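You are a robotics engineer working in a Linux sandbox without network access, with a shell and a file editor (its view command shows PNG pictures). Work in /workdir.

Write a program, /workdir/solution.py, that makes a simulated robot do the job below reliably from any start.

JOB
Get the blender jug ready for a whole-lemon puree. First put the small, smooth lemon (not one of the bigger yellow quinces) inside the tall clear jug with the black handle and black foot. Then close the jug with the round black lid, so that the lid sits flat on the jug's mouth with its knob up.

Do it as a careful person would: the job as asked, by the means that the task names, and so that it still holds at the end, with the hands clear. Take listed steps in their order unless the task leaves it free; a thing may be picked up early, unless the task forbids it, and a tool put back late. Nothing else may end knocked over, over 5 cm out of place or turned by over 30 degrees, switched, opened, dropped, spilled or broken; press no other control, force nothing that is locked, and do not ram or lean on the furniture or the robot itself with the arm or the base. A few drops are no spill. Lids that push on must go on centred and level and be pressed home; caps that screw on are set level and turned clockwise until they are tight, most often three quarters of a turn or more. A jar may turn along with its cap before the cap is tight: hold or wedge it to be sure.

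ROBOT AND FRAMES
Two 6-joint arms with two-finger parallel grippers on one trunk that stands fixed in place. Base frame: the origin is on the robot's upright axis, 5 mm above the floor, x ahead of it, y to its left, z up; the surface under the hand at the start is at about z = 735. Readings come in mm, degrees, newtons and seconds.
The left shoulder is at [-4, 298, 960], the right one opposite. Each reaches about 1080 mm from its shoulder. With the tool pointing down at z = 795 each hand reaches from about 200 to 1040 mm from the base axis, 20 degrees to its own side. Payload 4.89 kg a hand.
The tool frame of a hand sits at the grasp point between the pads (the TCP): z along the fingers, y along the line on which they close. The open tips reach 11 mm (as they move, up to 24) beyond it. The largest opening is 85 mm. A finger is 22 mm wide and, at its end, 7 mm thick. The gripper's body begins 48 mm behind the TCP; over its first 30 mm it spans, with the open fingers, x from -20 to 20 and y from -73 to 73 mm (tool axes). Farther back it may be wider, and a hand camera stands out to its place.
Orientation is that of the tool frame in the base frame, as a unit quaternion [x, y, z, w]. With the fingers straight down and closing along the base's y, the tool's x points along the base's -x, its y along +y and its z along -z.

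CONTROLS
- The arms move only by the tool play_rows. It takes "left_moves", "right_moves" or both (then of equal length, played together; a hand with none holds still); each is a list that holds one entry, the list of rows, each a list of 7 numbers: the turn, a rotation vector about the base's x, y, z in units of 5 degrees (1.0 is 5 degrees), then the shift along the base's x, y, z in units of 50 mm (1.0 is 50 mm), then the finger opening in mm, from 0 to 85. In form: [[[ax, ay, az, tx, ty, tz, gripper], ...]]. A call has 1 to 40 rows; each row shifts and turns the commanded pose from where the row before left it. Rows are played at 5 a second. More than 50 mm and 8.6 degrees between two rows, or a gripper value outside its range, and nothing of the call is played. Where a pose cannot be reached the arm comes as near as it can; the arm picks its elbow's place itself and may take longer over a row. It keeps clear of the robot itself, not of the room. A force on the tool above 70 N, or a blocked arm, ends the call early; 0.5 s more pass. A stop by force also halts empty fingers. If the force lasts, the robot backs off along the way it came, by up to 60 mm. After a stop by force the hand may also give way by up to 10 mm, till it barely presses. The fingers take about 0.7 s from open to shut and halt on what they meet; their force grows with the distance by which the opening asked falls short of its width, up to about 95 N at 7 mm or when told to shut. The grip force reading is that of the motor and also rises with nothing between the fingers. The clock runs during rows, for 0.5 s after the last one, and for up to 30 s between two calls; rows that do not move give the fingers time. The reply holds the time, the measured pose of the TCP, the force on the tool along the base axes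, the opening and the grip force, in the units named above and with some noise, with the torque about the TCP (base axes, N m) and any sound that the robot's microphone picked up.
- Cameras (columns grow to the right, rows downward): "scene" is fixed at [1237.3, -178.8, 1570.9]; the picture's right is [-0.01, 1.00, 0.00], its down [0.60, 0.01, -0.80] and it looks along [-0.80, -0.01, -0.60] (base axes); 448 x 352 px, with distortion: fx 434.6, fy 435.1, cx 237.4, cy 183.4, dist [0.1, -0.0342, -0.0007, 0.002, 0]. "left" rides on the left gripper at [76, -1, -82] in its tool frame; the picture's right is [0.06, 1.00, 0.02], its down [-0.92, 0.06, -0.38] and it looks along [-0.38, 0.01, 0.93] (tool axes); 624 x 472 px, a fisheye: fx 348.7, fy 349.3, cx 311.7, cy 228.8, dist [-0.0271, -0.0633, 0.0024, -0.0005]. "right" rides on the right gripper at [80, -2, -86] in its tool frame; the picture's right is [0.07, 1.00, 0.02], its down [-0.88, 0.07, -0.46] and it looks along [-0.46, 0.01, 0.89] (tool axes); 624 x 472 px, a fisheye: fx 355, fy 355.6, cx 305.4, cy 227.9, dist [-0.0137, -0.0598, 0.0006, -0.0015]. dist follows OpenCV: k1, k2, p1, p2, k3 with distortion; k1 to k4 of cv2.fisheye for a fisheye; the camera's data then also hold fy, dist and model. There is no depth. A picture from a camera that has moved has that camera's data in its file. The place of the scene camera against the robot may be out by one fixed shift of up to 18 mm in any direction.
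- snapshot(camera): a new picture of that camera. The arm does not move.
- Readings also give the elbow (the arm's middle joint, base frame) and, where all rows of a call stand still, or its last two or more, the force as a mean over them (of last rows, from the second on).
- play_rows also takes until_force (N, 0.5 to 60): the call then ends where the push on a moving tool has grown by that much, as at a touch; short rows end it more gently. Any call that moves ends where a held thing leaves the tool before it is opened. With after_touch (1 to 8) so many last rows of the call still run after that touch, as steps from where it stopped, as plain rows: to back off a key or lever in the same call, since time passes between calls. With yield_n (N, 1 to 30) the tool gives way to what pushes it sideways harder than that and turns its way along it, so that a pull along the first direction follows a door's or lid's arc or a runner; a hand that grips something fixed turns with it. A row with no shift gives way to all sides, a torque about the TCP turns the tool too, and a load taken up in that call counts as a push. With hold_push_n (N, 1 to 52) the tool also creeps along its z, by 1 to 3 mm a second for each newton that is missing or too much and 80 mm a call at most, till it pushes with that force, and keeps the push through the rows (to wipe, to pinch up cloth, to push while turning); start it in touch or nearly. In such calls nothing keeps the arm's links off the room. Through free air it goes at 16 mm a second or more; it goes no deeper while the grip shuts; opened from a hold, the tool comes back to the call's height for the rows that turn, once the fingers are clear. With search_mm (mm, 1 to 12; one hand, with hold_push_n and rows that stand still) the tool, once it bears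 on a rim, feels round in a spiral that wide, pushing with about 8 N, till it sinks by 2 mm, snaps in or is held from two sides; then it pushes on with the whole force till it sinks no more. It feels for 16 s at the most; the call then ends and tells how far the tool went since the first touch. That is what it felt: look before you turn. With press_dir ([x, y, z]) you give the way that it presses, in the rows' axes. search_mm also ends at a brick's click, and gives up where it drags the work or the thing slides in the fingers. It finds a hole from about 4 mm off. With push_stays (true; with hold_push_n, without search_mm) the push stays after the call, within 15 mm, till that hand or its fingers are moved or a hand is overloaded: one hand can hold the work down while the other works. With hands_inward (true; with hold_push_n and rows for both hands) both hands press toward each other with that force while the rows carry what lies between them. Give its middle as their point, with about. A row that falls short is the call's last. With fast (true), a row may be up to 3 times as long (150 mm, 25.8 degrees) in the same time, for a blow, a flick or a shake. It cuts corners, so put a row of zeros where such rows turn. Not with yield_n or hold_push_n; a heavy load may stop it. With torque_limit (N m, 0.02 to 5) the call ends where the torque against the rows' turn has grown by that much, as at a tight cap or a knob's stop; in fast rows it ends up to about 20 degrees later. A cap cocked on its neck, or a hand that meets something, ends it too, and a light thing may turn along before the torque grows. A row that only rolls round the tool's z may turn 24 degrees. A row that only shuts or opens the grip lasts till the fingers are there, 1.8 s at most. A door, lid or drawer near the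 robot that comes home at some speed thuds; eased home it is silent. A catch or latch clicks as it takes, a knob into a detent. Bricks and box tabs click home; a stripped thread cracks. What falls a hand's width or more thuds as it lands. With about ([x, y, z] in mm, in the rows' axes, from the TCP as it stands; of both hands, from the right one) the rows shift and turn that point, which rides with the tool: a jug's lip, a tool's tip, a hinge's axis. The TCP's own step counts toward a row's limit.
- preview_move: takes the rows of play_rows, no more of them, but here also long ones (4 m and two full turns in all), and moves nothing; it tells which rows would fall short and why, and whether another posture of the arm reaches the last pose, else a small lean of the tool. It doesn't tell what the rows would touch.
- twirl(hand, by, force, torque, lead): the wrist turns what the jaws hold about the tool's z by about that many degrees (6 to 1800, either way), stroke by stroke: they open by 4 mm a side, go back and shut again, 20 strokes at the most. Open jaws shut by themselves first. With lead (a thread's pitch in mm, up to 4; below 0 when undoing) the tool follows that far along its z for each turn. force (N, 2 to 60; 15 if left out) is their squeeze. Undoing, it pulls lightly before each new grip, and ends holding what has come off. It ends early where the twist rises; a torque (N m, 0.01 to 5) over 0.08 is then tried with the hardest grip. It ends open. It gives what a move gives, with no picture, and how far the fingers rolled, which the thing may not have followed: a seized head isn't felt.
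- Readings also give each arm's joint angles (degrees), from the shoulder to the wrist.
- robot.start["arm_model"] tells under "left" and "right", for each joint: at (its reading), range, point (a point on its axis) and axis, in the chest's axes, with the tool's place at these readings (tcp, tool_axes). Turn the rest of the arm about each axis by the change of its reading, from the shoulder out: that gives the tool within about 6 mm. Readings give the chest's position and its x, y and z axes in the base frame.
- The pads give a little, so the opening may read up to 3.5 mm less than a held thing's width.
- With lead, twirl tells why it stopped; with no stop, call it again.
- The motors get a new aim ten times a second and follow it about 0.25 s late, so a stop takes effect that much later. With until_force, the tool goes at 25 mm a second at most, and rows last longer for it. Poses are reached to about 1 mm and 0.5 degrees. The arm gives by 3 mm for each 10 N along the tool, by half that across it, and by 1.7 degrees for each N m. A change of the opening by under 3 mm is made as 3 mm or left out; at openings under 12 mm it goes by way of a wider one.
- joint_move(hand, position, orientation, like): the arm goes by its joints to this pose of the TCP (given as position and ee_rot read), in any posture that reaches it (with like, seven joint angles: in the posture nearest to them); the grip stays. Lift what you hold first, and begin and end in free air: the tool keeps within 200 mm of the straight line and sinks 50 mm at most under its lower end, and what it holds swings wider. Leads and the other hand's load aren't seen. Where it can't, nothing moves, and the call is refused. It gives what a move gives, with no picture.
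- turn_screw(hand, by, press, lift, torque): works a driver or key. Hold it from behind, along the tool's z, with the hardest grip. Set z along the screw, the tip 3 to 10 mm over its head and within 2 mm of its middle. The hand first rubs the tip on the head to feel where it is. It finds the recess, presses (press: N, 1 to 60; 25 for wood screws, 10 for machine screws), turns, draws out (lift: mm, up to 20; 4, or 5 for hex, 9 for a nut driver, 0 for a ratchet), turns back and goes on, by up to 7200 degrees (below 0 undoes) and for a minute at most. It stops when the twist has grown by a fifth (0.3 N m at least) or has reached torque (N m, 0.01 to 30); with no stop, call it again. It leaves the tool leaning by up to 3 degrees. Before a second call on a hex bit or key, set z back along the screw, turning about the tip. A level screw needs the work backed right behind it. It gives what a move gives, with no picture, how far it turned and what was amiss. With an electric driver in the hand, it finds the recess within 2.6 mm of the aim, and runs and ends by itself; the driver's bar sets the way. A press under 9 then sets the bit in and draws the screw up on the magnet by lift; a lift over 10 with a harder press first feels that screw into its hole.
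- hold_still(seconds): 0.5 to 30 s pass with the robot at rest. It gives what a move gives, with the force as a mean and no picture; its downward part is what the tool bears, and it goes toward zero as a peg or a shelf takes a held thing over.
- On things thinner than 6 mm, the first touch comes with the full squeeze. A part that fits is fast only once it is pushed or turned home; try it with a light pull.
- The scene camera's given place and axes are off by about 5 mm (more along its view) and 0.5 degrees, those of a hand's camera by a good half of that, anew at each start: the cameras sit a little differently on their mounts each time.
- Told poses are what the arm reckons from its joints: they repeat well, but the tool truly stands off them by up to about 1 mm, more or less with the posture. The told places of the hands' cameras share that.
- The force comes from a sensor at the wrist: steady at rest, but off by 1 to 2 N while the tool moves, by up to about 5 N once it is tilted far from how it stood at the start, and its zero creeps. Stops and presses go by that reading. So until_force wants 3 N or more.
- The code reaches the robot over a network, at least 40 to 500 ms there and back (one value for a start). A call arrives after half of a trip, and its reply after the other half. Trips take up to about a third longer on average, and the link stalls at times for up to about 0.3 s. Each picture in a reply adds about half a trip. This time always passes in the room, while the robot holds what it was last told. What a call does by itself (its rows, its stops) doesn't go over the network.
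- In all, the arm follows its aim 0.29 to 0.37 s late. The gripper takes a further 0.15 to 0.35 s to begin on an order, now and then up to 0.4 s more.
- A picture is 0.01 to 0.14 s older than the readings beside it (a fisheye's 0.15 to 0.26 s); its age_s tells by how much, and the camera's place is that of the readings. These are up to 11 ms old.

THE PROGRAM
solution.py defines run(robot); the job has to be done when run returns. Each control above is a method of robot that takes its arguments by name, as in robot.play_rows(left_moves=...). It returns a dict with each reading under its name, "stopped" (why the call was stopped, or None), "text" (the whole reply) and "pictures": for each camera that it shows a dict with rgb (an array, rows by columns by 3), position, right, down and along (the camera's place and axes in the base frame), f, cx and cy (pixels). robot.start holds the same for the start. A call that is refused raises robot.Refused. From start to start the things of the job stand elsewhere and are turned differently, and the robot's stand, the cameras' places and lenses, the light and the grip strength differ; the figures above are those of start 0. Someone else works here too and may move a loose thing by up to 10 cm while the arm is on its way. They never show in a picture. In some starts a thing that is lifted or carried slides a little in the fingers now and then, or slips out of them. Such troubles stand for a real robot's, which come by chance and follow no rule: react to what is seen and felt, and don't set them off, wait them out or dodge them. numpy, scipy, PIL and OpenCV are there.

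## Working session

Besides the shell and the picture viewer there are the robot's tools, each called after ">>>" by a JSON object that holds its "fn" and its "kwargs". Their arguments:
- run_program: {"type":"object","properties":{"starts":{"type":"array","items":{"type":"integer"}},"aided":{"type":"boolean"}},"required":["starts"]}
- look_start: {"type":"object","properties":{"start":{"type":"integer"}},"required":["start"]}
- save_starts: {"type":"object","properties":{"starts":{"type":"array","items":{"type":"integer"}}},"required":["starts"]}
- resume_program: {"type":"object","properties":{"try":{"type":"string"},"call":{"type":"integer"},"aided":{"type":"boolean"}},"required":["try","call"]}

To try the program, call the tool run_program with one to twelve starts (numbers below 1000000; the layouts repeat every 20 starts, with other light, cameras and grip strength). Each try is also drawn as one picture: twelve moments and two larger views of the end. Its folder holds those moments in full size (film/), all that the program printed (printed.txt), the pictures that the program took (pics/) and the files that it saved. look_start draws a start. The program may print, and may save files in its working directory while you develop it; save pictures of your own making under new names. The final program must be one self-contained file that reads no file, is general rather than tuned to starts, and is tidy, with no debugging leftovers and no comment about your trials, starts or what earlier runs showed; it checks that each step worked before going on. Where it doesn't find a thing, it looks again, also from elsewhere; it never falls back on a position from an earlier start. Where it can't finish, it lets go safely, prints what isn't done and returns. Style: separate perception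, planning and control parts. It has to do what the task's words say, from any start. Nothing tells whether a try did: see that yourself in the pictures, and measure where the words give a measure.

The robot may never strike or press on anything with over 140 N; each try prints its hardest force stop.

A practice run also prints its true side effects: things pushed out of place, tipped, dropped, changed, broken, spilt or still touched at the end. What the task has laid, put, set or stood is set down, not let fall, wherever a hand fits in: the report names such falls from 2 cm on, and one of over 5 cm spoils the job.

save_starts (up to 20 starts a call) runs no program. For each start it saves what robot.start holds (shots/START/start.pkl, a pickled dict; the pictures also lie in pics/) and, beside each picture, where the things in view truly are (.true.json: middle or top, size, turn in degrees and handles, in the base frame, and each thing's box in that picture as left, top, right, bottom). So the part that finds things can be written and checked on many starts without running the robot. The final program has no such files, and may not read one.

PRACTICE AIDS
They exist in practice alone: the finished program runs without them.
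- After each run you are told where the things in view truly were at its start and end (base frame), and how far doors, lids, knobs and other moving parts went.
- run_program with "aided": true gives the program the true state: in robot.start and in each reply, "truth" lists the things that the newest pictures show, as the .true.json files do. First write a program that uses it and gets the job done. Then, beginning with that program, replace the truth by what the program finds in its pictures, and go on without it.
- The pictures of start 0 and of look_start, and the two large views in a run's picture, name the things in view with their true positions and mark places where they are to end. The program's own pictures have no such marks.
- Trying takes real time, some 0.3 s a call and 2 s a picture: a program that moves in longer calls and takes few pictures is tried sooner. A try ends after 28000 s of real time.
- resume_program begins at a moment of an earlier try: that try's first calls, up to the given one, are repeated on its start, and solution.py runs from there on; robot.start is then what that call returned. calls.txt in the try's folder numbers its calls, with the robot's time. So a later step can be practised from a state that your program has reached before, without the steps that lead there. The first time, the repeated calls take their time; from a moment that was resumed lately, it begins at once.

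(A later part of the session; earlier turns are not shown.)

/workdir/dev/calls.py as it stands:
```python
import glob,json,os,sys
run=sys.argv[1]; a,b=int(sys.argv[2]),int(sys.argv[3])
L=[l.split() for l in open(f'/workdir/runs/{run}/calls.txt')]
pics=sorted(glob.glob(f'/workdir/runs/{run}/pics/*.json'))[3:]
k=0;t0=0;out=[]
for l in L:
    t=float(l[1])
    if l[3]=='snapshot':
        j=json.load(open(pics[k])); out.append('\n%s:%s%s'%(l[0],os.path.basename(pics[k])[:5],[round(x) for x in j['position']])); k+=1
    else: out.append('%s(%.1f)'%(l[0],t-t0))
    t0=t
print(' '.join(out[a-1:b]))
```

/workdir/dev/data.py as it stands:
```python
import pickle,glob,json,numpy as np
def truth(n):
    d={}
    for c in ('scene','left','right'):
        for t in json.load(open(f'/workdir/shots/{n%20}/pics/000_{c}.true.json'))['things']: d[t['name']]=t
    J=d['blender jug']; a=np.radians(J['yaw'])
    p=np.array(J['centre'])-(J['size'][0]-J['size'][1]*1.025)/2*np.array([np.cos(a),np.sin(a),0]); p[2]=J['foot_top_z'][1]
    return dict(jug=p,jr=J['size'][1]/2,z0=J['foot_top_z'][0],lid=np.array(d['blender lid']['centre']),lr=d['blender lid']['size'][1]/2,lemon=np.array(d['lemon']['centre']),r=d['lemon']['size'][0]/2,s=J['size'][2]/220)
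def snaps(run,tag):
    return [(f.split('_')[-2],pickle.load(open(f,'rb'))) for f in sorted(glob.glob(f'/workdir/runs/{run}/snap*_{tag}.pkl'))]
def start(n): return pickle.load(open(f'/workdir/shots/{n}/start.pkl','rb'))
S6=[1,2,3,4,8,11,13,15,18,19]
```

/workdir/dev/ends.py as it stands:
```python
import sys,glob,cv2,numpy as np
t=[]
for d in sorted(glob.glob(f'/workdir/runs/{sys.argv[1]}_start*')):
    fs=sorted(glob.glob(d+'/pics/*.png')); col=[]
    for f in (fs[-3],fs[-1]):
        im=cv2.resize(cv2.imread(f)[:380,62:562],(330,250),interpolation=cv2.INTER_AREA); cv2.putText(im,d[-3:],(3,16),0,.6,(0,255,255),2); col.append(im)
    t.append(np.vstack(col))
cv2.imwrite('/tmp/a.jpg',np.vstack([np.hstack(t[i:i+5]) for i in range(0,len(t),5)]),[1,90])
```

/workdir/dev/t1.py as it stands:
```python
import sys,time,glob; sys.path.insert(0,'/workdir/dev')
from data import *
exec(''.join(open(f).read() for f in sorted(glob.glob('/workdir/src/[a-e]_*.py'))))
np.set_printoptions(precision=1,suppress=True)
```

>>> {"fn": "run_program", "kwargs": {"starts": [290,291,292,293,294,295,296,297,298,299]}}

```text
start 290: the program ran to its end; ended at 157 s after 87 calls; force stops 0; side effects: none; picture: runs/071_start290/film.png
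truly, at the start (base frame, mm): lemon middle [745.0, -431.0, 718.0], turned -93.0 degrees; blender jug middle [576.0, 24.0, 787.0], turned -161.0 degrees; blender lid middle [491.0, 212.0, 709.0], turned 178.0 degrees; screw cap middle [643.0, 277.0, 816.0], turned 1.0 degrees; lid middle [764.0, 79.0, 904.0], turned 94.0 degrees; pink rose middle [464.0, -290.0, 757.0], turned -93.0 degrees; red rose middle [445.0, -323.0, 760.0], turned -93.0 degrees; evening primrose flower middle [489.0, -323.0, 754.0], turned -91.0 degrees; mallow flower middle [516.0, -310.0, 744.0], turned -92.0 degrees; short yarrow sprig middle [457.0, -312.0, 724.0], turned -93.0 degrees; mint sprig middle [523.0, -318.0, 728.0], turned -94.0 degrees; thyme sprig middle [538.0, -349.0, 723.0], turned -93.0 degrees; pink yarrow sprig middle [444.0, -365.0, 725.0], turned -93.0 degrees; lemon balm sprig middle [516.0, -352.0, 732.0], turned -93.0 degrees; white yarrow sprig middle [461.0, -381.0, 733.0], turned -91.0 degrees; open primrose flower middle [451.0, -453.0, 772.0], turned -93.0 degrees
truly, at the end (base frame, mm): lemon middle [585.0, 50.0, 743.0], turned -5.0 degrees; blender jug middle [576.0, 24.0, 787.0], turned -161.0 degrees; blender lid middle [599.0, 32.0, 889.0], turned 173.0 degrees; open primrose flower middle [451.0, -453.0, 772.0], turned -93.0 degrees; mixing beaker middle [448.0, -449.0, 771.0], turned -155.0 degrees; peppermint sprig middle [441.0, -446.0, 760.0], turned -93.0 degrees; mortar middle [475.0, 429.0, 736.0], turned -57.0 degrees; lid middle [555.0, 530.0, 760.0], turned -35.0 degrees; red rose middle [445.0, -323.0, 760.0], turned -93.0 degrees; wooden spoon middle [470.0, -756.0, 842.0], turned 26.0 degrees; evening primrose flower middle [489.0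, -323.0, 754.0], turned -91.0 degrees; white yarrow sprig middle [461.0, -381.0, 733.0], turned -91.0 degrees; pink rose middle [464.0, -290.0, 757.0], turned -93.0 degrees; pink yarrow sprig middle [444.0, -365.0, 725.0], turned -93.0 degrees; marigold sprig middle [483.0, -379.0, 730.0], turned -91.0 degrees; rosebud sprig middle [501.0, -379.0, 732.0], turned -91.0 degrees
truly, parts that move: lid safety pin slides from 0 (shut) to 5 (open) mm: -0 at the start, -0 to -0 on the way, -0 at the end; spray button slides from 0 (shut) to 4 (open) mm: -0 at the start, -0 to -0 on the way, -0 at the end; dial turns from 0 (shut) to 355 (open) degrees: 0 at the start, 0 to 0 on the way, 0 at the end
Done: the lemon is in the jug and the lid sits flat on its mouth.

start 291: the program ran to its end; ended at 178 s after 87 calls; force stops 0; side effects: none; picture: runs/071_start291/film.png
truly, at the start (base frame, mm): lemon middle [691.0, -438.0, 742.0], turned -95.0 degrees; blender jug middle [465.0, 41.0, 812.0], turned -90.0 degrees; blender lid middle [465.0, 226.0, 732.0], turned -81.0 degrees; pink rose middle [408.0, -283.0, 782.0], turned -95.0 degrees; evening primrose flower middle [433.0, -317.0, 779.0], turned -93.0 degrees; red rose middle [388.0, -315.0, 785.0], turned -95.0 degrees; screw cap middle [703.0, 2.0, 835.0], turned -177.0 degrees; mint sprig middle [468.0, -313.0, 752.0], turned -96.0 degrees; short yarrow sprig middle [401.0, -305.0, 748.0], turned -95.0 degrees; thyme sprig middle [483.0, -346.0, 746.0], turned -94.0 degrees; oval grater middle [557.0, -285.0, 734.0], turned -107.0 degrees; lemon balm sprig middle [460.0, -348.0, 756.0], turned -94.0 degrees; clover sprig middle [403.0, -321.0, 742.0], turned -95.0 degrees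; rose petal middle [482.0, -245.0, 720.0], turned -95.0 degrees; pink yarrow sprig middle [385.0, -359.0, 749.0], turned -95.0 degrees; rosemary sprig middle [446.0, -372.0, 749.0], turned -94.0 degrees
truly, at the end (base frame, mm): lemon middle [485.0, 51.0, 769.0], turned 63.0 degrees; blender jug middle [465.0, 41.0, 812.0], turned -90.0 degrees; blender lid middle [465.0, 66.0, 918.0], turned -82.0 degrees; open primrose flower middle [389.0, -450.0, 797.0], turned -95.0 degrees; mixing beaker middle [386.0, -445.0, 796.0], turned -157.0 degrees; peppermint sprig middle [379.0, -442.0, 785.0], turned -95.0 degrees; wooden spoon middle [397.0, -761.0, 870.0], turned 23.0 degrees; mortar middle [452.0, 428.0, 757.0], turned -81.0 degrees; red rose middle [388.0, -315.0, 785.0], turned -95.0 degrees; jar lid middle [447.0, 585.0, 758.0], turned -139.0 degrees; bunch of leaves middle [386.0, -445.0, 740.0], turned -95.0 degrees; evening primrose flower middle [433.0, -317.0, 779.0], turned -93.0 degrees; lid middle [578.0, 533.0, 785.0], turned -56.0 degrees; white yarrow sprig middle [402.0, -376.0, 757.0], turned -93.0 degrees; marigold sprig middle [425.0, -375.0, 754.0], turned -94.0 degrees; pink rose middle [408.0, -283.0, 782.0], turned -95.0 degrees
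truly, parts that move: spray button slides from 0 (shut) to 5 (open) mm: -0 at the start, -0 to -0 on the way, -0 at the end; dial turns from 0 (shut) to 355 (open) degrees: 0 at the start, 0 to 0 on the way, 0 at the end; lid safety pin slides from 0 (shut) to 5 (open) mm: -0 at the start, -0 to -0 on the way, -0 at the end
Done: the lemon is in the jug and the lid sits flat on its mouth.

start 292: the program ran to its end; ended at 232 s after 118 calls; force stops 0; side effects: none; picture: runs/071_start292/film.png
truly, at the start (base frame, mm): lemon middle [699.0, -419.0, 724.0], turned -95.0 degrees; blender jug middle [649.0, 9.0, 793.0], turned -7.0 degrees; blender lid middle [499.0, 210.0, 714.0], turned -175.0 degrees; pink rose middle [420.0, -267.0, 764.0], turned -95.0 degrees; evening primrose flower middle [445.0, -301.0, 760.0], turned -92.0 degrees; measuring jug middle [736.0, 241.0, 769.0], turned 147.0 degrees; red rose middle [401.0, -300.0, 766.0], turned -95.0 degrees; mallow flower middle [473.0, -288.0, 750.0], turned -95.0 degrees; open primrose flower middle [403.0, -432.0, 778.0], turned -95.0 degrees; mint sprig middle [479.0, -297.0, 733.0], turned -95.0 degrees; short yarrow sprig middle [413.0, -289.0, 729.0], turned -95.0 degrees; lemon balm sprig middle [471.0, -331.0, 738.0], turned -94.0 degrees; thyme sprig middle [494.0, -329.0, 728.0], turned -93.0 degrees
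truly, at the end (base frame, mm): lemon middle [640.0, -7.0, 750.0], turned 43.0 degrees; blender jug middle [649.0, 9.0, 793.0], turned -7.0 degrees; blender lid middle [625.0, 11.0, 897.0], turned -170.0 degrees; open primrose flower middle [403.0, -432.0, 778.0], turned -95.0 degrees; mixing beaker middle [399.0, -427.0, 777.0], turned -157.0 degrees; peppermint sprig middle [392.0, -424.0, 766.0], turned -95.0 degrees; wooden spoon middle [411.0, -737.0, 849.0], turned 24.0 degrees; bunch of leaves middle [399.0, -427.0, 722.0], turned -95.0 degrees; red rose middle [401.0, -300.0, 766.0], turned -95.0 degrees; jar lid middle [481.0, 599.0, 740.0], turned -95.0 degrees; evening primrose flower middle [445.0, -301.0, 760.0], turned -92.0 degrees; white yarrow sprig middle [414.0, -359.0, 739.0], turned -93.0 degrees; wide cooking pot middle [440.0, -715.0, 802.0], turned -95.0 degrees; marigold sprig middle [438.0, -358.0, 736.0], turned -93.0 degrees; mortar middle [539.0, 446.0, 736.0], turned -62.0 degrees; rosebud sprig middle [456.0, -359.0, 738.0], turned -93.0 degrees
truly, parts that move: lid safety pin slides from 0 (shut) to 5 (open) mm: -0 at the start, -0 to -0 on the way, -0 at the end; spray button slides from 0 (shut) to 5 (open) mm: -0 at the start, -0 to -0 on the way, -0 at the end; dial turns from 0 (shut) to 355 (open) degrees: 0 at the start, 0 to 0 on the way, 0 at the end; kitchen scale tare button slides from 0 (shut) to 2 (open) mm: -0 at the start, -0 to -0 on the way, -0 at the end
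Trouble: the lid has moved.
Done: the lemon is in the jug and the lid sits flat on its mouth.

start 293: the program ran to its end; ended at 179 s after 88 calls; force stops 0; side effects: none; picture: runs/071_start293/film.png
truly, at the start (base frame, mm): lemon middle [796.0, -267.0, 718.0], turned -85.0 degrees; blender jug middle [466.0, 159.0, 786.0], turned -145.0 degrees; blender lid middle [453.0, 343.0, 709.0], turned -9.0 degrees; jar lid middle [648.0, 275.0, 803.0], turned -86.0 degrees; pink rose middle [503.0, -168.0, 757.0], turned -85.0 degrees; screw cap middle [703.0, 155.0, 818.0], turned 167.0 degrees
truly, at the end (base frame, mm): lemon middle [506.0, 178.0, 743.0], turned 21.0 degrees; blender jug middle [466.0, 159.0, 786.0], turned -145.0 degrees; blender lid middle [485.0, 171.0, 887.0], turned -19.0 degrees; wooden spoon middle [572.0, -622.0, 841.0], turned 33.0 degrees; mortar middle [417.0, 549.0, 734.0], turned -77.0 degrees; open primrose flower middle [513.0, -329.0, 771.0], turned -85.0 degrees; mixing beaker middle [509.0, -325.0, 770.0], turned -147.0 degrees; peppermint sprig middle [502.0, -323.0, 759.0], turned -85.0 degrees; wide cooking pot middle [595.0, -596.0, 794.0], turned -85.0 degrees; jar lid middle [379.0, 673.0, 734.0], turned -69.0 degrees; salve jar middle [379.0, 673.0, 713.0], turned -69.0 degrees; lid middle [483.0, 742.0, 760.0], turned -56.0 degrees; left heat knob middle [497.0, -679.0, 717.0], turned to 0.0 degrees (shut 0.0, open 130.0); jar lid middle [648.0, 275.0, 803.0], turned -86.0 degrees; pestle middle [599.0, 539.0, 710.0], turned -91.0 degrees
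truly, parts that move: left heat knob turns from 0 (shut) to 130 (open) degrees: 0 at the start, 0 to 0 on the way, 0 at the end; lid safety pin slides from 0 (shut) to 5 (open) mm: -0 at the start, -0 to -0 on the way, -0 at the end; spray button slides from 0 (shut) to 5 (open) mm: -0 at the start, -0 to -0 on the way, -0 at the end; dial turns from 0 (shut) to 355 (open) degrees: 0 at the start, 0 to 0 on the way, 0 at the end
Done: the lemon is in the jug and the lid sits flat on its mouth.

start 294: the program ran to its end; ended at 264 s after 127 calls; force stops 0; side effects: none; picture: runs/071_start294/film.png
truly, at the start (base frame, mm): lemon middle [702.0, -344.0, 719.0], turned -87.0 degrees; blender jug middle [352.0, 52.0, 787.0], turned 93.0 degrees; blender lid middle [353.0, 278.0, 710.0], turned -122.0 degrees; lid safety pin middle [350.0, 95.0, 880.0], slid to -0.0 (shut 0.0, open 5.0); measuring jug middle [642.0, 311.0, 763.0], turned 153.0 degrees; screw cap middle [617.0, 466.0, 820.0], turned -48.0 degrees; evening primrose flower middle [437.0, -262.0, 755.0], turned -85.0 degrees; pink rose middle [409.0, -233.0, 758.0], turned -87.0 degrees; mallow flower middle [463.0, -246.0, 745.0], turned -86.0 degrees; red rose middle [394.0, -267.0, 761.0], turned -87.0 degrees; mint sprig middle [470.0, -254.0, 729.0], turned -88.0 degrees; thyme sprig middle [489.0, -283.0, 723.0], turned -86.0 degrees; lemon balm sprig middle [467.0, -288.0, 733.0], turned -86.0 degrees; short yarrow sprig middle [405.0, -255.0, 725.0], turned -87.0 degrees; clover sprig middle [409.0, -270.0, 719.0], turned -87.0 degrees; rosemary sprig middle [458.0, -313.0, 726.0], turned -86.0 degrees
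truly, at the end (base frame, mm): lemon middle [332.0, 22.0, 745.0], turned 9.0 degrees; blender jug middle [348.0, 57.0, 787.0], turned 92.0 degrees; blender lid middle [349.0, 31.0, 890.0], turned -158.0 degrees; wooden spoon middle [463.0, -694.0, 843.0], turned 31.0 degrees; open primrose flower middle [413.0, -396.0, 773.0], turned -87.0 degrees; mixing beaker middle [409.0, -392.0, 772.0], turned -149.0 degrees; peppermint sprig middle [402.0, -389.0, 761.0], turned -87.0 degrees; screw cap middle [617.0, 466.0, 820.0], turned -48.0 degrees; mortar middle [399.0, 511.0, 731.0], turned -58.0 degrees; lid middle [479.0, 605.0, 761.0], turned -130.0 degrees; wide cooking pot middle [488.0, -668.0, 796.0], turned -87.0 degrees; jar lid middle [402.0, 634.0, 735.0], turned -103.0 degrees; red rose middle [394.0, -267.0, 761.0], turned -87.0 degrees; lavender oil bottle middle [479.0, 605.0, 729.0], turned -130.0 degrees; pestle middle [515.0, 479.0, 711.0], turned -117.0 degrees; white yarrow sprig middle [415.0, -323.0, 734.0], turned -85.0 degrees
truly, parts that move: lid safety pin slides from 0 (shut) to 5 (open) mm: -0 at the start, -0 to -0 on the way, -0 at the end; spray button slides from 0 (shut) to 4 (open) mm: -0 at the start, -0 to -0 on the way, -0 at the end; dial turns from 0 (shut) to 355 (open) degrees: 0 at the start, 0 to 0 on the way, 0 at the end
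Trouble: the left hand has lost what it held.
Done: the lemon is in the jug and the lid sits flat on its mouth.

start 295: the program ran to its end; ended at 208 s after 87 calls; force stops 0; side effects: none; picture: runs/071_start295/film.png
truly, at the start (base frame, mm): lemon middle [762.0, -461.0, 785.0], turned -93.0 degrees; blender jug middle [555.0, 41.0, 860.0], turned -10.0 degrees; blender lid middle [565.0, 257.0, 775.0], turned 163.0 degrees
truly, at the end (base frame, mm): lemon middle [509.0, 59.0, 813.0], turned 15.0 degrees; blender jug middle [555.0, 41.0, 860.0], turned -10.0 degrees; blender lid middle [531.0, 44.0, 972.0], turned 144.0 degrees; open primrose flower middle [440.0, -483.0, 844.0], turned -93.0 degrees; peppermint sprig middle [429.0, -475.0, 830.0], turned -93.0 degrees; mixing beaker middle [436.0, -478.0, 842.0], turned -156.0 degrees; red rose middle [435.0, -340.0, 830.0], turned -93.0 degrees; mortar middle [501.0, 491.0, 801.0], turned -103.0 degrees; evening primrose flower middle [483.0, -340.0, 824.0], turned -91.0 degrees; pink rose middle [455.0, -305.0, 828.0], turned -93.0 degrees; white yarrow sprig middle [451.0, -404.0, 801.0], turned -91.0 degrees; pink yarrow sprig middle [433.0, -386.0, 792.0], turned -93.0 degrees; marigold sprig middle [477.0, -402.0, 798.0], turned -91.0 degrees; rosebud sprig middle [496.0, -403.0, 801.0], turned -90.0 degrees; rosemary sprig middle [500.0, -399.0, 793.0], turned -92.0 degrees; wooden spoon middle [457.0, -814.0, 921.0], turned 25.0 degrees
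truly, parts that move: spray button slides from 0 (shut) to 5 (open) mm: -0 at the start, -0 to -0 on the way, -0 at the end; lid safety pin slides from 0 (shut) to 5 (open) mm: -0 at the start, -0 to -0 on the way, -0 at the end
Done: the lemon is in the jug and the lid sits flat on its mouth.

start 296: the program ran to its end; ended at 244 s after 118 calls; force stops 0; side effects: none; picture: runs/071_start296/film.png
truly, at the start (base frame, mm): lemon middle [782.0, -417.0, 793.0], turned -91.0 degrees; blender jug middle [546.0, 28.0, 868.0], turned -91.0 degrees; blender lid middle [514.0, 248.0, 783.0], turned 134.0 degrees
truly, at the end (base frame, mm): lemon middle [525.0, 68.0, 822.0], turned 19.0 degrees; blender jug middle [546.0, 28.0, 868.0], turned -91.0 degrees; blender lid middle [545.0, 53.0, 980.0], turned 110.0 degrees; open primrose flower middle [463.0, -452.0, 852.0], turned -91.0 degrees; peppermint sprig middle [452.0, -445.0, 839.0], turned -91.0 degrees; mixing beaker middle [459.0, -448.0, 851.0], turned -153.0 degrees; red rose middle [452.0, -310.0, 839.0], turned -91.0 degrees; mortar middle [514.0, 472.0, 809.0], turned -47.0 degrees; wooden spoon middle [495.0, -781.0, 930.0], turned 28.0 degrees; lid middle [583.0, 596.0, 839.0], turned -79.0 degrees; evening primrose flower middle [500.0, -308.0, 833.0], turned -89.0 degrees; white yarrow sprig middle [471.0, -373.0, 810.0], turned -88.0 degrees; pink rose middle [470.0, -274.0, 836.0], turned -91.0 degrees; jar lid middle [417.0, 668.0, 811.0], turned -60.0 degrees; pink yarrow sprig middle [452.0, -356.0, 801.0], turned -91.0 degrees; marigold sprig middle [496.0, -370.0, 807.0], turned -89.0 degrees
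truly, parts that move: spray button slides from 0 (shut) to 5 (open) mm: -0 at the start, -0 to -0 on the way, -0 at the end; lid safety pin slides from 0 (shut) to 5 (open) mm: -0 at the start, -0 to -0 on the way, -0 at the end
Trouble: the lid has moved.
Done: the lemon is in the jug and the lid sits flat on its mouth.

start 297: the program ran to its end; ended at 221 s after 118 calls; force stops 0; side effects: none; picture: runs/071_start297/film.png
truly, at the start (base frame, mm): lemon middle [741.0, -408.0, 743.0], turned -92.0 degrees; blender jug middle [629.0, 70.0, 812.0], turned 175.0 degrees; blender lid middle [556.0, 275.0, 733.0], turned -19.0 degrees; pink rose middle [454.0, -269.0, 783.0], turned -92.0 degrees; evening primrose flower middle [480.0, -301.0, 779.0], turned -90.0 degrees; mallow flower middle [508.0, -288.0, 769.0], turned -92.0 degrees; red rose middle [436.0, -302.0, 785.0], turned -92.0 degrees; mint sprig middle [514.0, -296.0, 752.0], turned -93.0 degrees; short yarrow sprig middle [448.0, -291.0, 748.0], turned -92.0 degrees; thyme sprig middle [530.0, -327.0, 748.0], turned -92.0 degrees; lemon balm sprig middle [508.0, -331.0, 757.0], turned -91.0 degrees; pink yarrow sprig middle [435.0, -345.0, 750.0], turned -92.0 degrees; rosemary sprig middle [497.0, -356.0, 750.0], turned -90.0 degrees; white yarrow sprig middle [452.0, -361.0, 758.0], turned -90.0 degrees; patterned bowl middle [479.0, -325.0, 740.0], turned -92.0 degrees; rosebud sprig middle [493.0, -359.0, 757.0], turned -91.0 degrees
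truly, at the end (base frame, mm): lemon middle [640.0, 51.0, 770.0], turned -19.0 degrees; blender jug middle [629.0, 70.0, 812.0], turned 175.0 degrees; blender lid middle [653.0, 68.0, 917.0], turned -30.0 degrees; open primrose flower middle [444.0, -434.0, 797.0], turned -92.0 degrees; mixing beaker middle [440.0, -430.0, 796.0], turned -154.0 degrees; peppermint sprig middle [433.0, -427.0, 785.0], turned -92.0 degrees; jar lid middle [601.0, 533.0, 830.0], turned 120.0 degrees; wooden spoon middle [466.0, -741.0, 869.0], turned 26.0 degrees; mortar middle [492.0, 483.0, 757.0], turned -122.0 degrees; jar lid middle [441.0, 598.0, 759.0], turned -73.0 degrees; red rose middle [436.0, -302.0, 785.0], turned -92.0 degrees; evening primrose flower middle [480.0, -301.0, 779.0], turned -90.0 degrees; white yarrow sprig middle [452.0, -361.0, 758.0], turned -90.0 degrees; pink rose middle [454.0, -269.0, 783.0], turned -92.0 degrees; marigold sprig middle [476.0, -359.0, 755.0], turned -91.0 degrees; pink yarrow sprig middle [435.0, -345.0, 750.0], turned -92.0 degrees
truly, parts that move: lid safety pin slides from 0 (shut) to 5 (open) mm: -0 at the start, -0 to -0 on the way, -0 at the end; spray button slides from 0 (shut) to 5 (open) mm: -0 at the start, -0 to -0 on the way, -0 at the end; dial turns from 0 (shut) to 355 (open) degrees: 0 at the start, 0 to 0 on the way, 0 at the end
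Trouble: the lid has moved.
Done: the lemon is in the jug and the lid sits flat on its mouth.

start 298: the program ran to its end; ended at 157 s after 87 calls; force stops 0; side effects: none; picture: runs/071_start298/film.png
truly, at the start (base frame, mm): lemon middle [759.0, -480.0, 820.0], turned -94.0 degrees; blender jug middle [515.0, 55.0, 897.0], turned -176.0 degrees; blender lid middle [595.0, 248.0, 809.0], turned 85.0 degrees
truly, at the end (base frame, mm): lemon middle [517.0, 55.0, 848.0], turned -4.0 degrees; blender jug middle [515.0, 55.0, 897.0], turned -176.0 degrees; blender lid middle [541.0, 56.0, 1013.0], turned 68.0 degrees; open primrose flower middle [429.0, -500.0, 880.0], turned -94.0 degrees; peppermint sprig middle [418.0, -491.0, 867.0], turned -94.0 degrees; mixing beaker middle [425.0, -495.0, 879.0], turned -156.0 degrees; red rose middle [425.0, -353.0, 867.0], turned -94.0 degrees; evening primrose flower middle [474.0, -353.0, 860.0], turned -92.0 degrees; pink rose middle [446.0, -317.0, 864.0], turned -94.0 degrees; bunch of leaves middle [425.0, -495.0, 818.0], turned -94.0 degrees; mortar middle [503.0, 509.0, 836.0], turned -70.0 degrees; white yarrow sprig middle [441.0, -418.0, 837.0], turned -91.0 degrees; pink yarrow sprig middle [422.0, -400.0, 827.0], turned -94.0 degrees; marigold sprig middle [467.0, -417.0, 833.0], turned -92.0 degrees; rosebud sprig middle [487.0, -417.0, 836.0], turned -92.0 degrees; rosemary sprig middle [491.0, -414.0, 828.0], turned -92.0 degrees
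truly, parts that move: spray button slides from 0 (shut) to 6 (open) mm: -0 at the start, -0 to -0 on the way, -0 at the end; lid safety pin slides from 0 (shut) to 5 (open) mm: -0 at the start, -0 to -0 on the way, -0 at the end
Done: the lemon is in the jug and the lid sits flat on its mouth.

start 299: the program ran to its end; ended at 159 s after 86 calls; force stops 0; side effects: none; picture: runs/071_start299/film.png
truly, at the start (base frame, mm): lemon middle [718.0, -277.0, 714.0], turned -83.0 degrees; blender jug middle [453.0, 96.0, 782.0], turned -83.0 degrees; blender lid middle [352.0, 292.0, 705.0], turned 102.0 degrees; evening primrose flower middle [450.0, -213.0, 750.0], turned -82.0 degrees; pink rose middle [423.0, -193.0, 753.0], turned -86.0 degrees; red rose middle [408.0, -220.0, 756.0], turned -83.0 degrees; mint sprig middle [483.0, -202.0, 724.0], turned -84.0 degrees; thyme sprig middle [502.0, -230.0, 719.0], turned -83.0 degrees; lemon balm sprig middle [481.0, -236.0, 728.0], turned -83.0 degrees; short yarrow sprig middle [418.0, -207.0, 720.0], turned -83.0 degrees; rosemary sprig middle [474.0, -262.0, 721.0], turned -83.0 degrees; open primrose flower middle [435.0, -346.0, 767.0], turned -83.0 degrees; oval grater middle [561.0, -158.0, 707.0], turned -96.0 degrees; rosebud sprig middle [472.0, -266.0, 728.0], turned -82.0 degrees; pink yarrow sprig middle [413.0, -261.0, 721.0], turned -83.0 degrees; white yarrow sprig middle [433.0, -274.0, 729.0], turned -81.0 degrees
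truly, at the end (base frame, mm): lemon middle [430.0, 131.0, 740.0], turned 20.0 degrees; blender jug middle [453.0, 95.0, 782.0], turned -83.0 degrees; blender lid middle [448.0, 119.0, 884.0], turned 88.0 degrees; wooden spoon middle [503.0, -639.0, 838.0], turned 35.0 degrees; open primrose flower middle [435.0, -346.0, 767.0], turned -83.0 degrees; wide cooking pot middle [526.0, -612.0, 790.0], turned -83.0 degrees; mixing beaker middle [431.0, -343.0, 766.0], turned -145.0 degrees; peppermint sprig middle [424.0, -341.0, 756.0], turned -83.0 degrees; lid middle [465.0, 636.0, 756.0], turned -143.0 degrees; mortar middle [354.0, 579.0, 730.0], turned -101.0 degrees; screw cap middle [637.0, 542.0, 800.0], turned -106.0 degrees; pestle middle [500.0, 533.0, 706.0], turned -133.0 degrees; lavender oil bottle middle [465.0, 636.0, 724.0], turned -143.0 degrees; red rose middle [408.0, -220.0, 756.0], turned -83.0 degrees; white yarrow sprig middle [433.0, -274.0, 729.0], turned -81.0 degrees; marigold sprig middle [454.0, -268.0, 726.0], turned -82.0 degrees
truly, parts that move: lid safety pin slides from 0 (shut) to 5 (open) mm: -0 at the start, -0 to -0 on the way, -0 at the end; spray button slides from 0 (shut) to 5 (open) mm: -0 at the start, -0 to -0 on the way, -0 at the end; left heat knob turns from 0 (shut) to 130 (open) degrees: 0 at the start, 0 to 0 on the way, 0 at the end
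Done: the lemon is in the jug and the lid sits flat on its mouth.
```

```bash
cd /workdir; cmp solution.py v/solution_069.py && echo same; wc -l solution.py; python3 dev/ends.py 070; cp /tmp/a.jpg /tmp/e070.jpg; python3 dev/ends.py 071; cp /tmp/a.jpg /tmp/e071.jpg; cat runs/071_start294/printed.txt; ls runs/071_start294; cat dev/x1.py
```

```text
same
1467 solution.py
Trouble: the left hand has lost what it held.
Done: the lemon is in the jug and the lid sits flat on its mouth.
calls.txt
film
film.png
pics
printed.txt
solution.py
from t1 import *
import os
END={260:(469,23,1016),261:(672,67,1002),262:(555,5,1009),263:(480,96,886),264:(487,110,1024),265:(542,40,1001),266:(508,81,972),267:(440,53,914),268:(545,191,893),269:(456,51,968),
270:(597,31,889),271:(464,65,918),272:(625,11,897),273:(492,169,887),274:(352,27,890),275:(530,44,972),276:(547,53,980),277:(652,67,917),278:(541,56,1013),279:(451,118,884)}
for n,e in END.items():
    d=glob.glob(f'../runs/06[67]_start{n}')[0]; T=truth(n); vs=[]
    for f in sorted(glob.glob(d+'/pics/*.png'))[-2:]:
        p=json.load(open(f[:-3]+'json')); p['rgb']=cv2.imread(f)[...,::-1].copy(); vs.append(View(p))
    g=measure_disc(vs,Disc(np.array(e,float),T['lr']+1.2),LID_EDGE,25.)
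    l=fit_outline(g,vs,LID_EDGE,[10,10,10,3,.15,.15],(8.,4.,2.))
    print(n,'tilt %.1f support %.2f | true height over seat %.1f, off the start axis %.1f'%(l.tilt,l.support,e[2]-T['jug'][2]-8*T['s'],level_distance(e,T['jug'])))
```

View /tmp/e070.jpg

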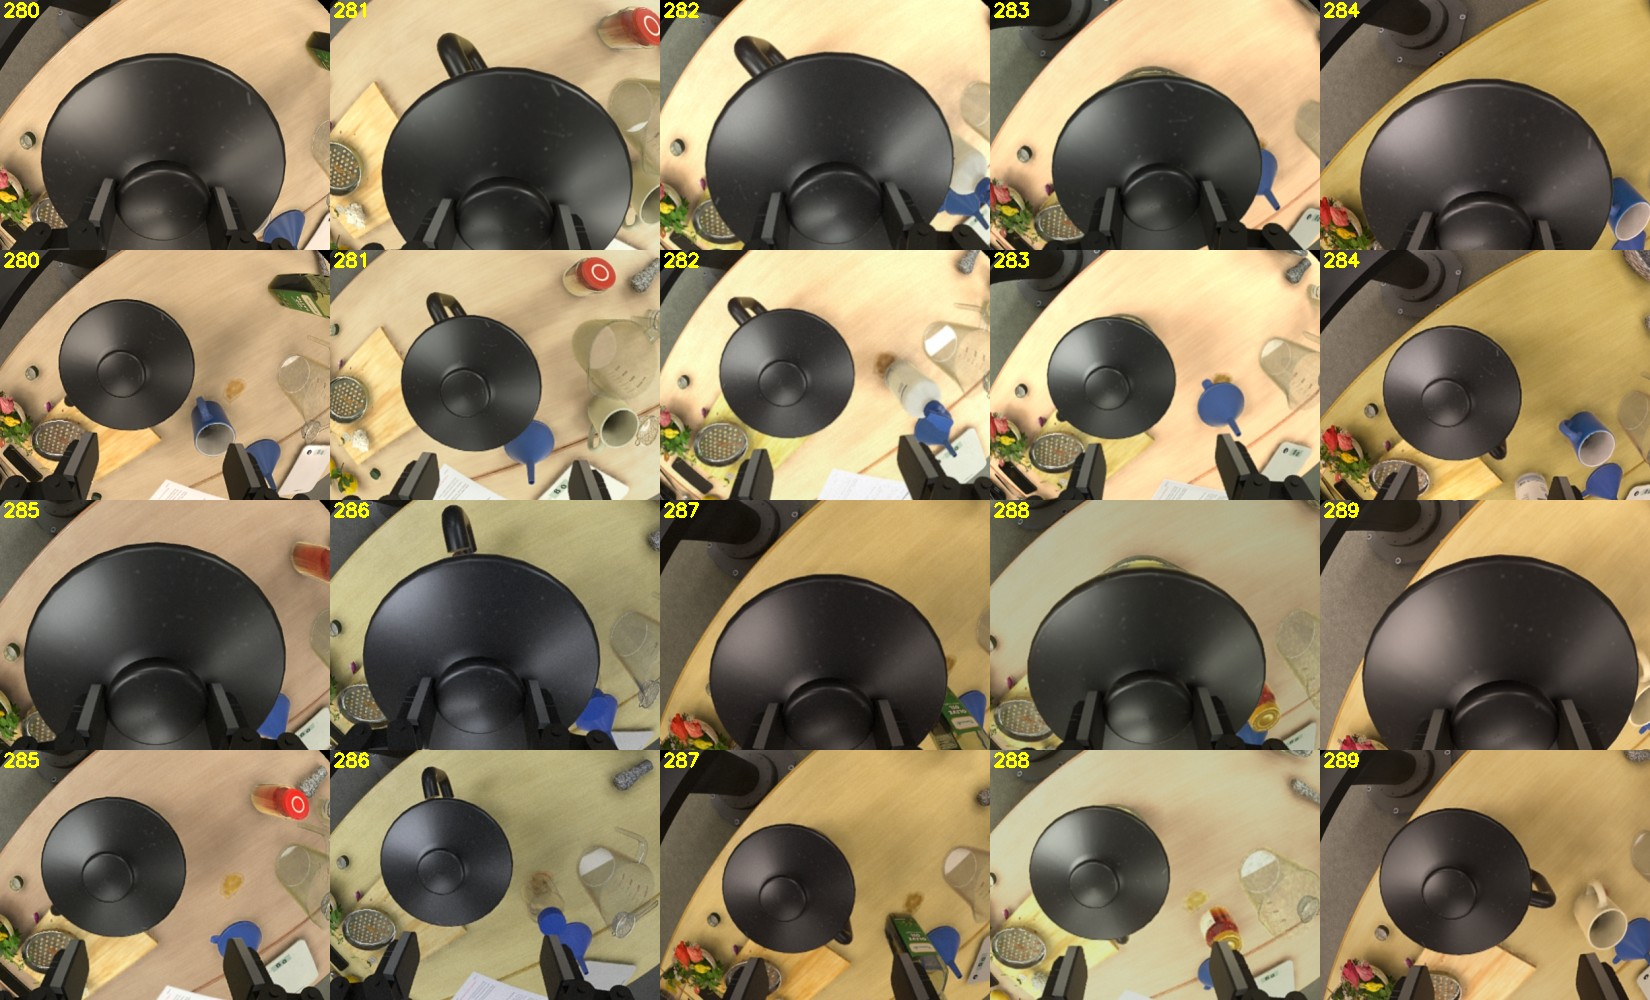

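View /tmp/e071.jpg

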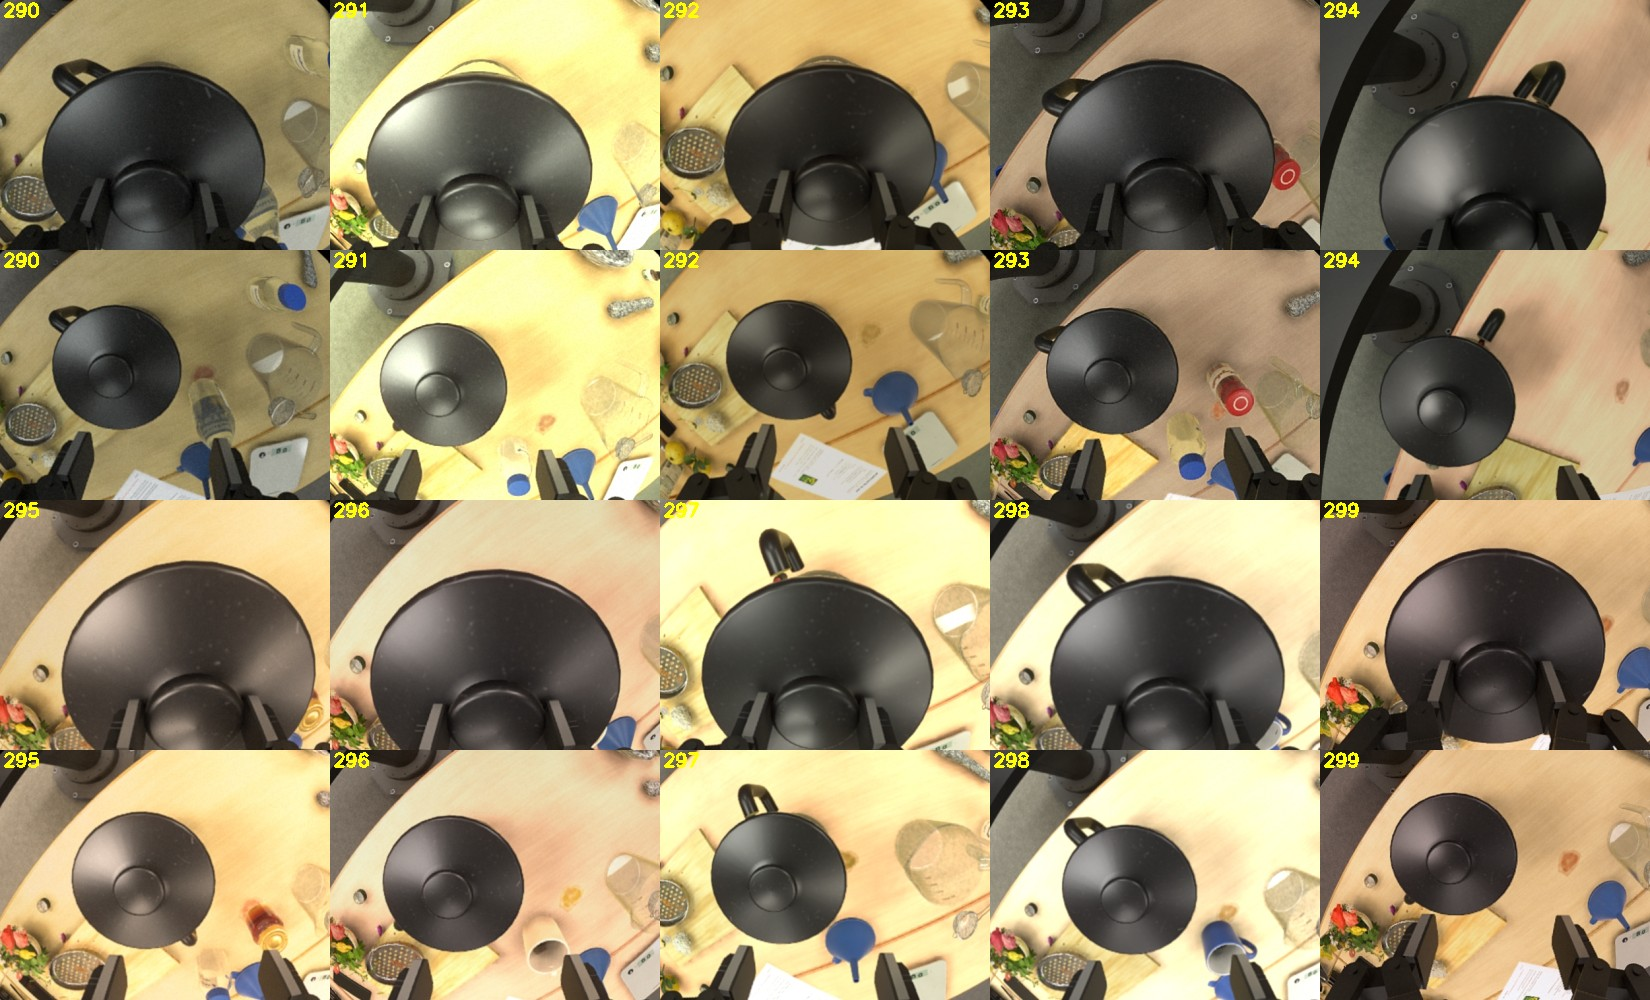

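View /workdir/runs/071_start294/film.png

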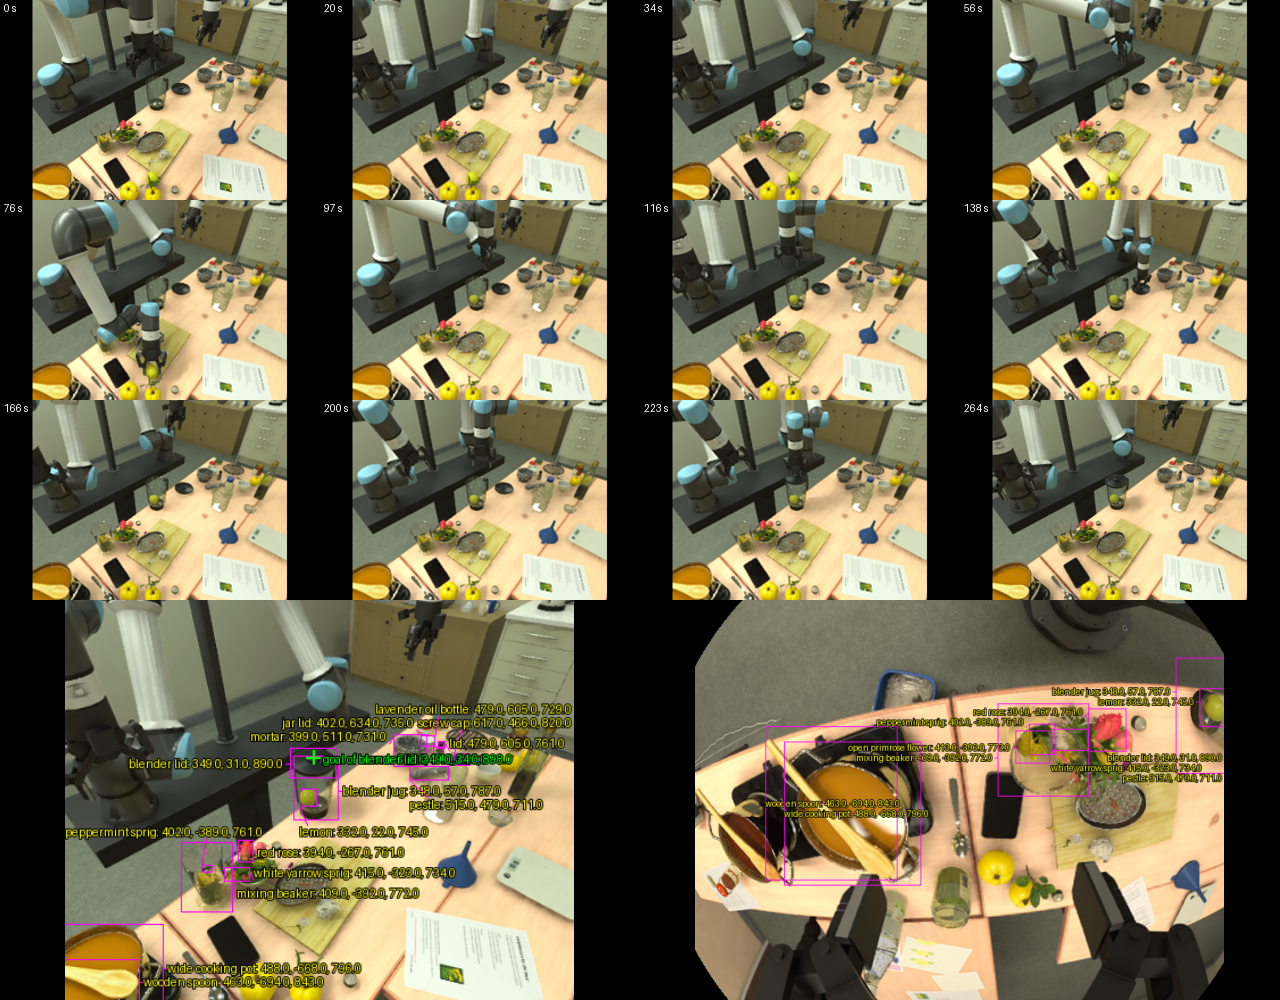

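```bash
cd /workdir/dev; python3 calls.py 071_start294 1 130 | cut -c1-220
```

```text
1(2.4) 
2:002_l[258, 202, 1208] 3(3.1) 
4:005_l[538, 263, 1208] 5(3.4) 
6:007_r[258, -199, 1209] 7(3.2) 
8:010_r[538, -259, 1209] 9(6.9) 10(3.4) 
11:014_l[303, 40, 1104] 12(2.2) 
13:017_l[359, 83, 1104] 14(8.0) 15(3.5) 
16:021_r[601, -265, 1124] 17(2.7) 
18:024_r[622, -445, 1124] 19(2.6) 
20:026_r[720, -341, 1124] 21(5.6) 
22:029_r[357, -28, 1105] 23(2.2) 
24:031_r[297, 10, 1104] 25(5.0) 
26:034_l[231, 369, 1143] 27(2.7) 28(5.4) 
29:038_r[577, -231, 836] 30(5.1) 
31:041_r[618, -267, 750] 32(2.6) 
33:043_r[618, -267, 751] 34(2.4) 
35:046_r[606, -256, 776] 36(3.2) 37(5.7) 
38:050_l[232, 369, 1143] 39(4.4) 
40:052_l[232, 369, 1143] 41(1.8) 
42:055_r[308, -41, 944] 43(2.8) 44(2.5) 
45:059_r[358, -28, 1104] 46(2.2) 
47:061_r[299, 11, 1105] 48(6.6) 49(2.6) 
50:065_l[236, 270, 1104] 51(2.5) 
52:067_l[289, 378, 1105] 53(4.2) 
54:070_l[300, 43, 1105] 55(2.1) 
56:072_l[356, 86, 1104] 57(5.2) 
58:075_r[230, -311, 1145] 59(2.0) 60(4.4) 
61:079_l[282, 320, 862] 62(1.7) 63(2.6) 64(1.5) 
65:083_l[284, 322, 816] 66(2.2) 67(1.9) 68(1.8) 
69:088_l[284, 323, 845] 70(2.1) 71(1.5) 72(2.2) 73(2.1) 74(3.0) 
75:095_l[338, 522, 1208] 76(2.9) 
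77:098_l[578, 402, 1209] 78(3.0) 
79:100_l[498, 174, 1208] 80(3.1) 
81:102_l[218, 232, 1208] 82(2.9) 
83:105_r[338, -520, 1209] 84(3.0) 
85:107_r[578, -399, 1208] 86(3.0) 
87:109_r[498, -169, 1210] 88(3.2) 
89:112_r[218, -230, 1208] 90(6.0) 91(2.3) 
92:115_l[249, 282, 1105] 93(2.4) 
94:118_l[295, 393, 1104] 95(4.7) 
96:120_l[300, 44, 1106] 97(2.1) 
98:122_l[356, 86, 1105] 99(5.1) 
100:125_r[229, -310, 1145] 101(2.0) 102(4.3) 
103:128_l[289, 329, 861] 104(1.7) 105(2.6) 106(1.5) 
107:133_l[292, 329, 817] 108(2.0) 109(1.9) 110(1.8) 
111:137_l[291, 329, 846] 112(4.8) 
113:140_r[230, -310, 1145] 
114:141_l[305, 92, 1034] 115(1.8) 116(1.7) 117(17.7) 118(1.4) 119(1.9) 120(1.6) 121(2.0) 
122:150_l[270, 69, 1105] 123(2.1) 
124:152_l[341, 122, 1104] 125(4.5) 126(1.9) 127(2.7)
```

```bash
cd /workdir; sed -n '66,74p;113,122p' runs/071_start294/calls.txt | cut -c1-420; ls runs/071_start294/pics | tr '\n' ' '; cat dev/t1.py | head -60; ls shots | tr '\n' ' '
```

```text
66 138.5 s play_rows
67 140.4 s play_rows
68 142.2 s play_rows
69 142.4 s snapshot
70 144.5 s play_rows
71 146.0 s play_rows
72 148.2 s play_rows
73 150.3 s play_rows
74 153.3 s play_rows
113 223.4 s snapshot
114 223.7 s snapshot
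115 225.5 s play_rows
116 227.2 s play_rows
117 244.9 s play_rows
118 246.3 s play_rows
119 248.2 s play_rows
120 249.8 s play_rows
121 251.8 s play_rows
122 252.1 s snapshot
000_left.json 000_left.png 000_right.json 000_right.png 000_scene.json 000_scene.png 002_left.json 002_left.png 005_left.json 005_left.png 007_right.json 007_right.png 010_right.json 010_right.png 014_left.json 014_left.png 017_left.json 017_left.png 021_right.json 021_right.png 024_right.json 024_right.png 026_right.json 026_right.png 029_right.json 029_right.png 031_right.json 031_right.png 034_left.json 034_left.png 038_right.json 038_right.png 041_right.json 041_right.png 043_right.json 043_right.png 046_right.json 046_right.png 050_left.json 050_left.png 052_left.json 052_left.png 055_right.json 055_right.png 059_right.json 059_right.png 061_right.json 061_right.png 065_left.json 065_left.png 067_left.json 067_left.png 070_left.json 070_left.png 072_left.json 072_left.png 075_right.json 075_right.png 079_left.json 079_left.png 083_left.json 083_left.png 088_left.json 088_left.png 095_left.json 095_left.png 098_left.json 098_left.png 100_left.json 100_left.png 102_left.json 102_left.png 105_right.json 105_right.png 107_right.json 107_right.png 109_right.json 109_right.png 112_right.json 112_right.png 115_left.json 115_left.png 118_left.json 118_left.png 120_left.json 120_left.png 122_left.json 122_left.png 125_right.json 125_right.png 128_left.json 128_left.png 133_left.json 133_left.png 137_left.json 137_left.png 140_right.json 140_right.png 141_left.json 141_left.png 150_left.json 150_left.png 152_left.json 152_left.png import sys,time,glob; sys.path.insert(0,'/workdir/dev')
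from data import *
exec(''.join(open(f).read() for f in sorted(glob.glob('/workdir/src/[a-e]_*.py'))))
np.set_printoptions(precision=1,suppress=True)
0 1 10 1000 1001 1002 1003 1004 1005 1006 1007 1008 1009 101 1010 1011 1012 1013 1014 1015 1016 1017 1018 1019 1020 1021 1022 1023 1024 1025 1026 1027 1028 1029 1030 1031 1032 1033 1034 1035 1036 1037 1038 1039 1040 1041 1042 1043 1044 1045 1046 1047 1048 1049 1050 1051 1052 1053 1054 1055 1056 1057 1058 1059 1060 1061 1062 1063 1064 1065 1066 1067 1068 1069 1070 1071 1072 1073 1074 1075 1076 1077 1078 11 12 121 13 14 15 16 17 18 19 2 20 200 201 202 203 204 205 206 207 208 209 21 210 211 212 213 214 215 216 217 218 219 22 220 221 222 223 224 225 226 227 228 229 23 230 231 232 233 234 235 236 237 238 239 24 240 241 242 243 244 245 246 247 248 249 25 250 251 252 253 254 255 256 257 258 259 26 27 273 28 29 3 30 31 32 33 34 35 36 37 38 39 4 40 41 42 44 49 5 53 56 6 61 7 8 81 9 
```

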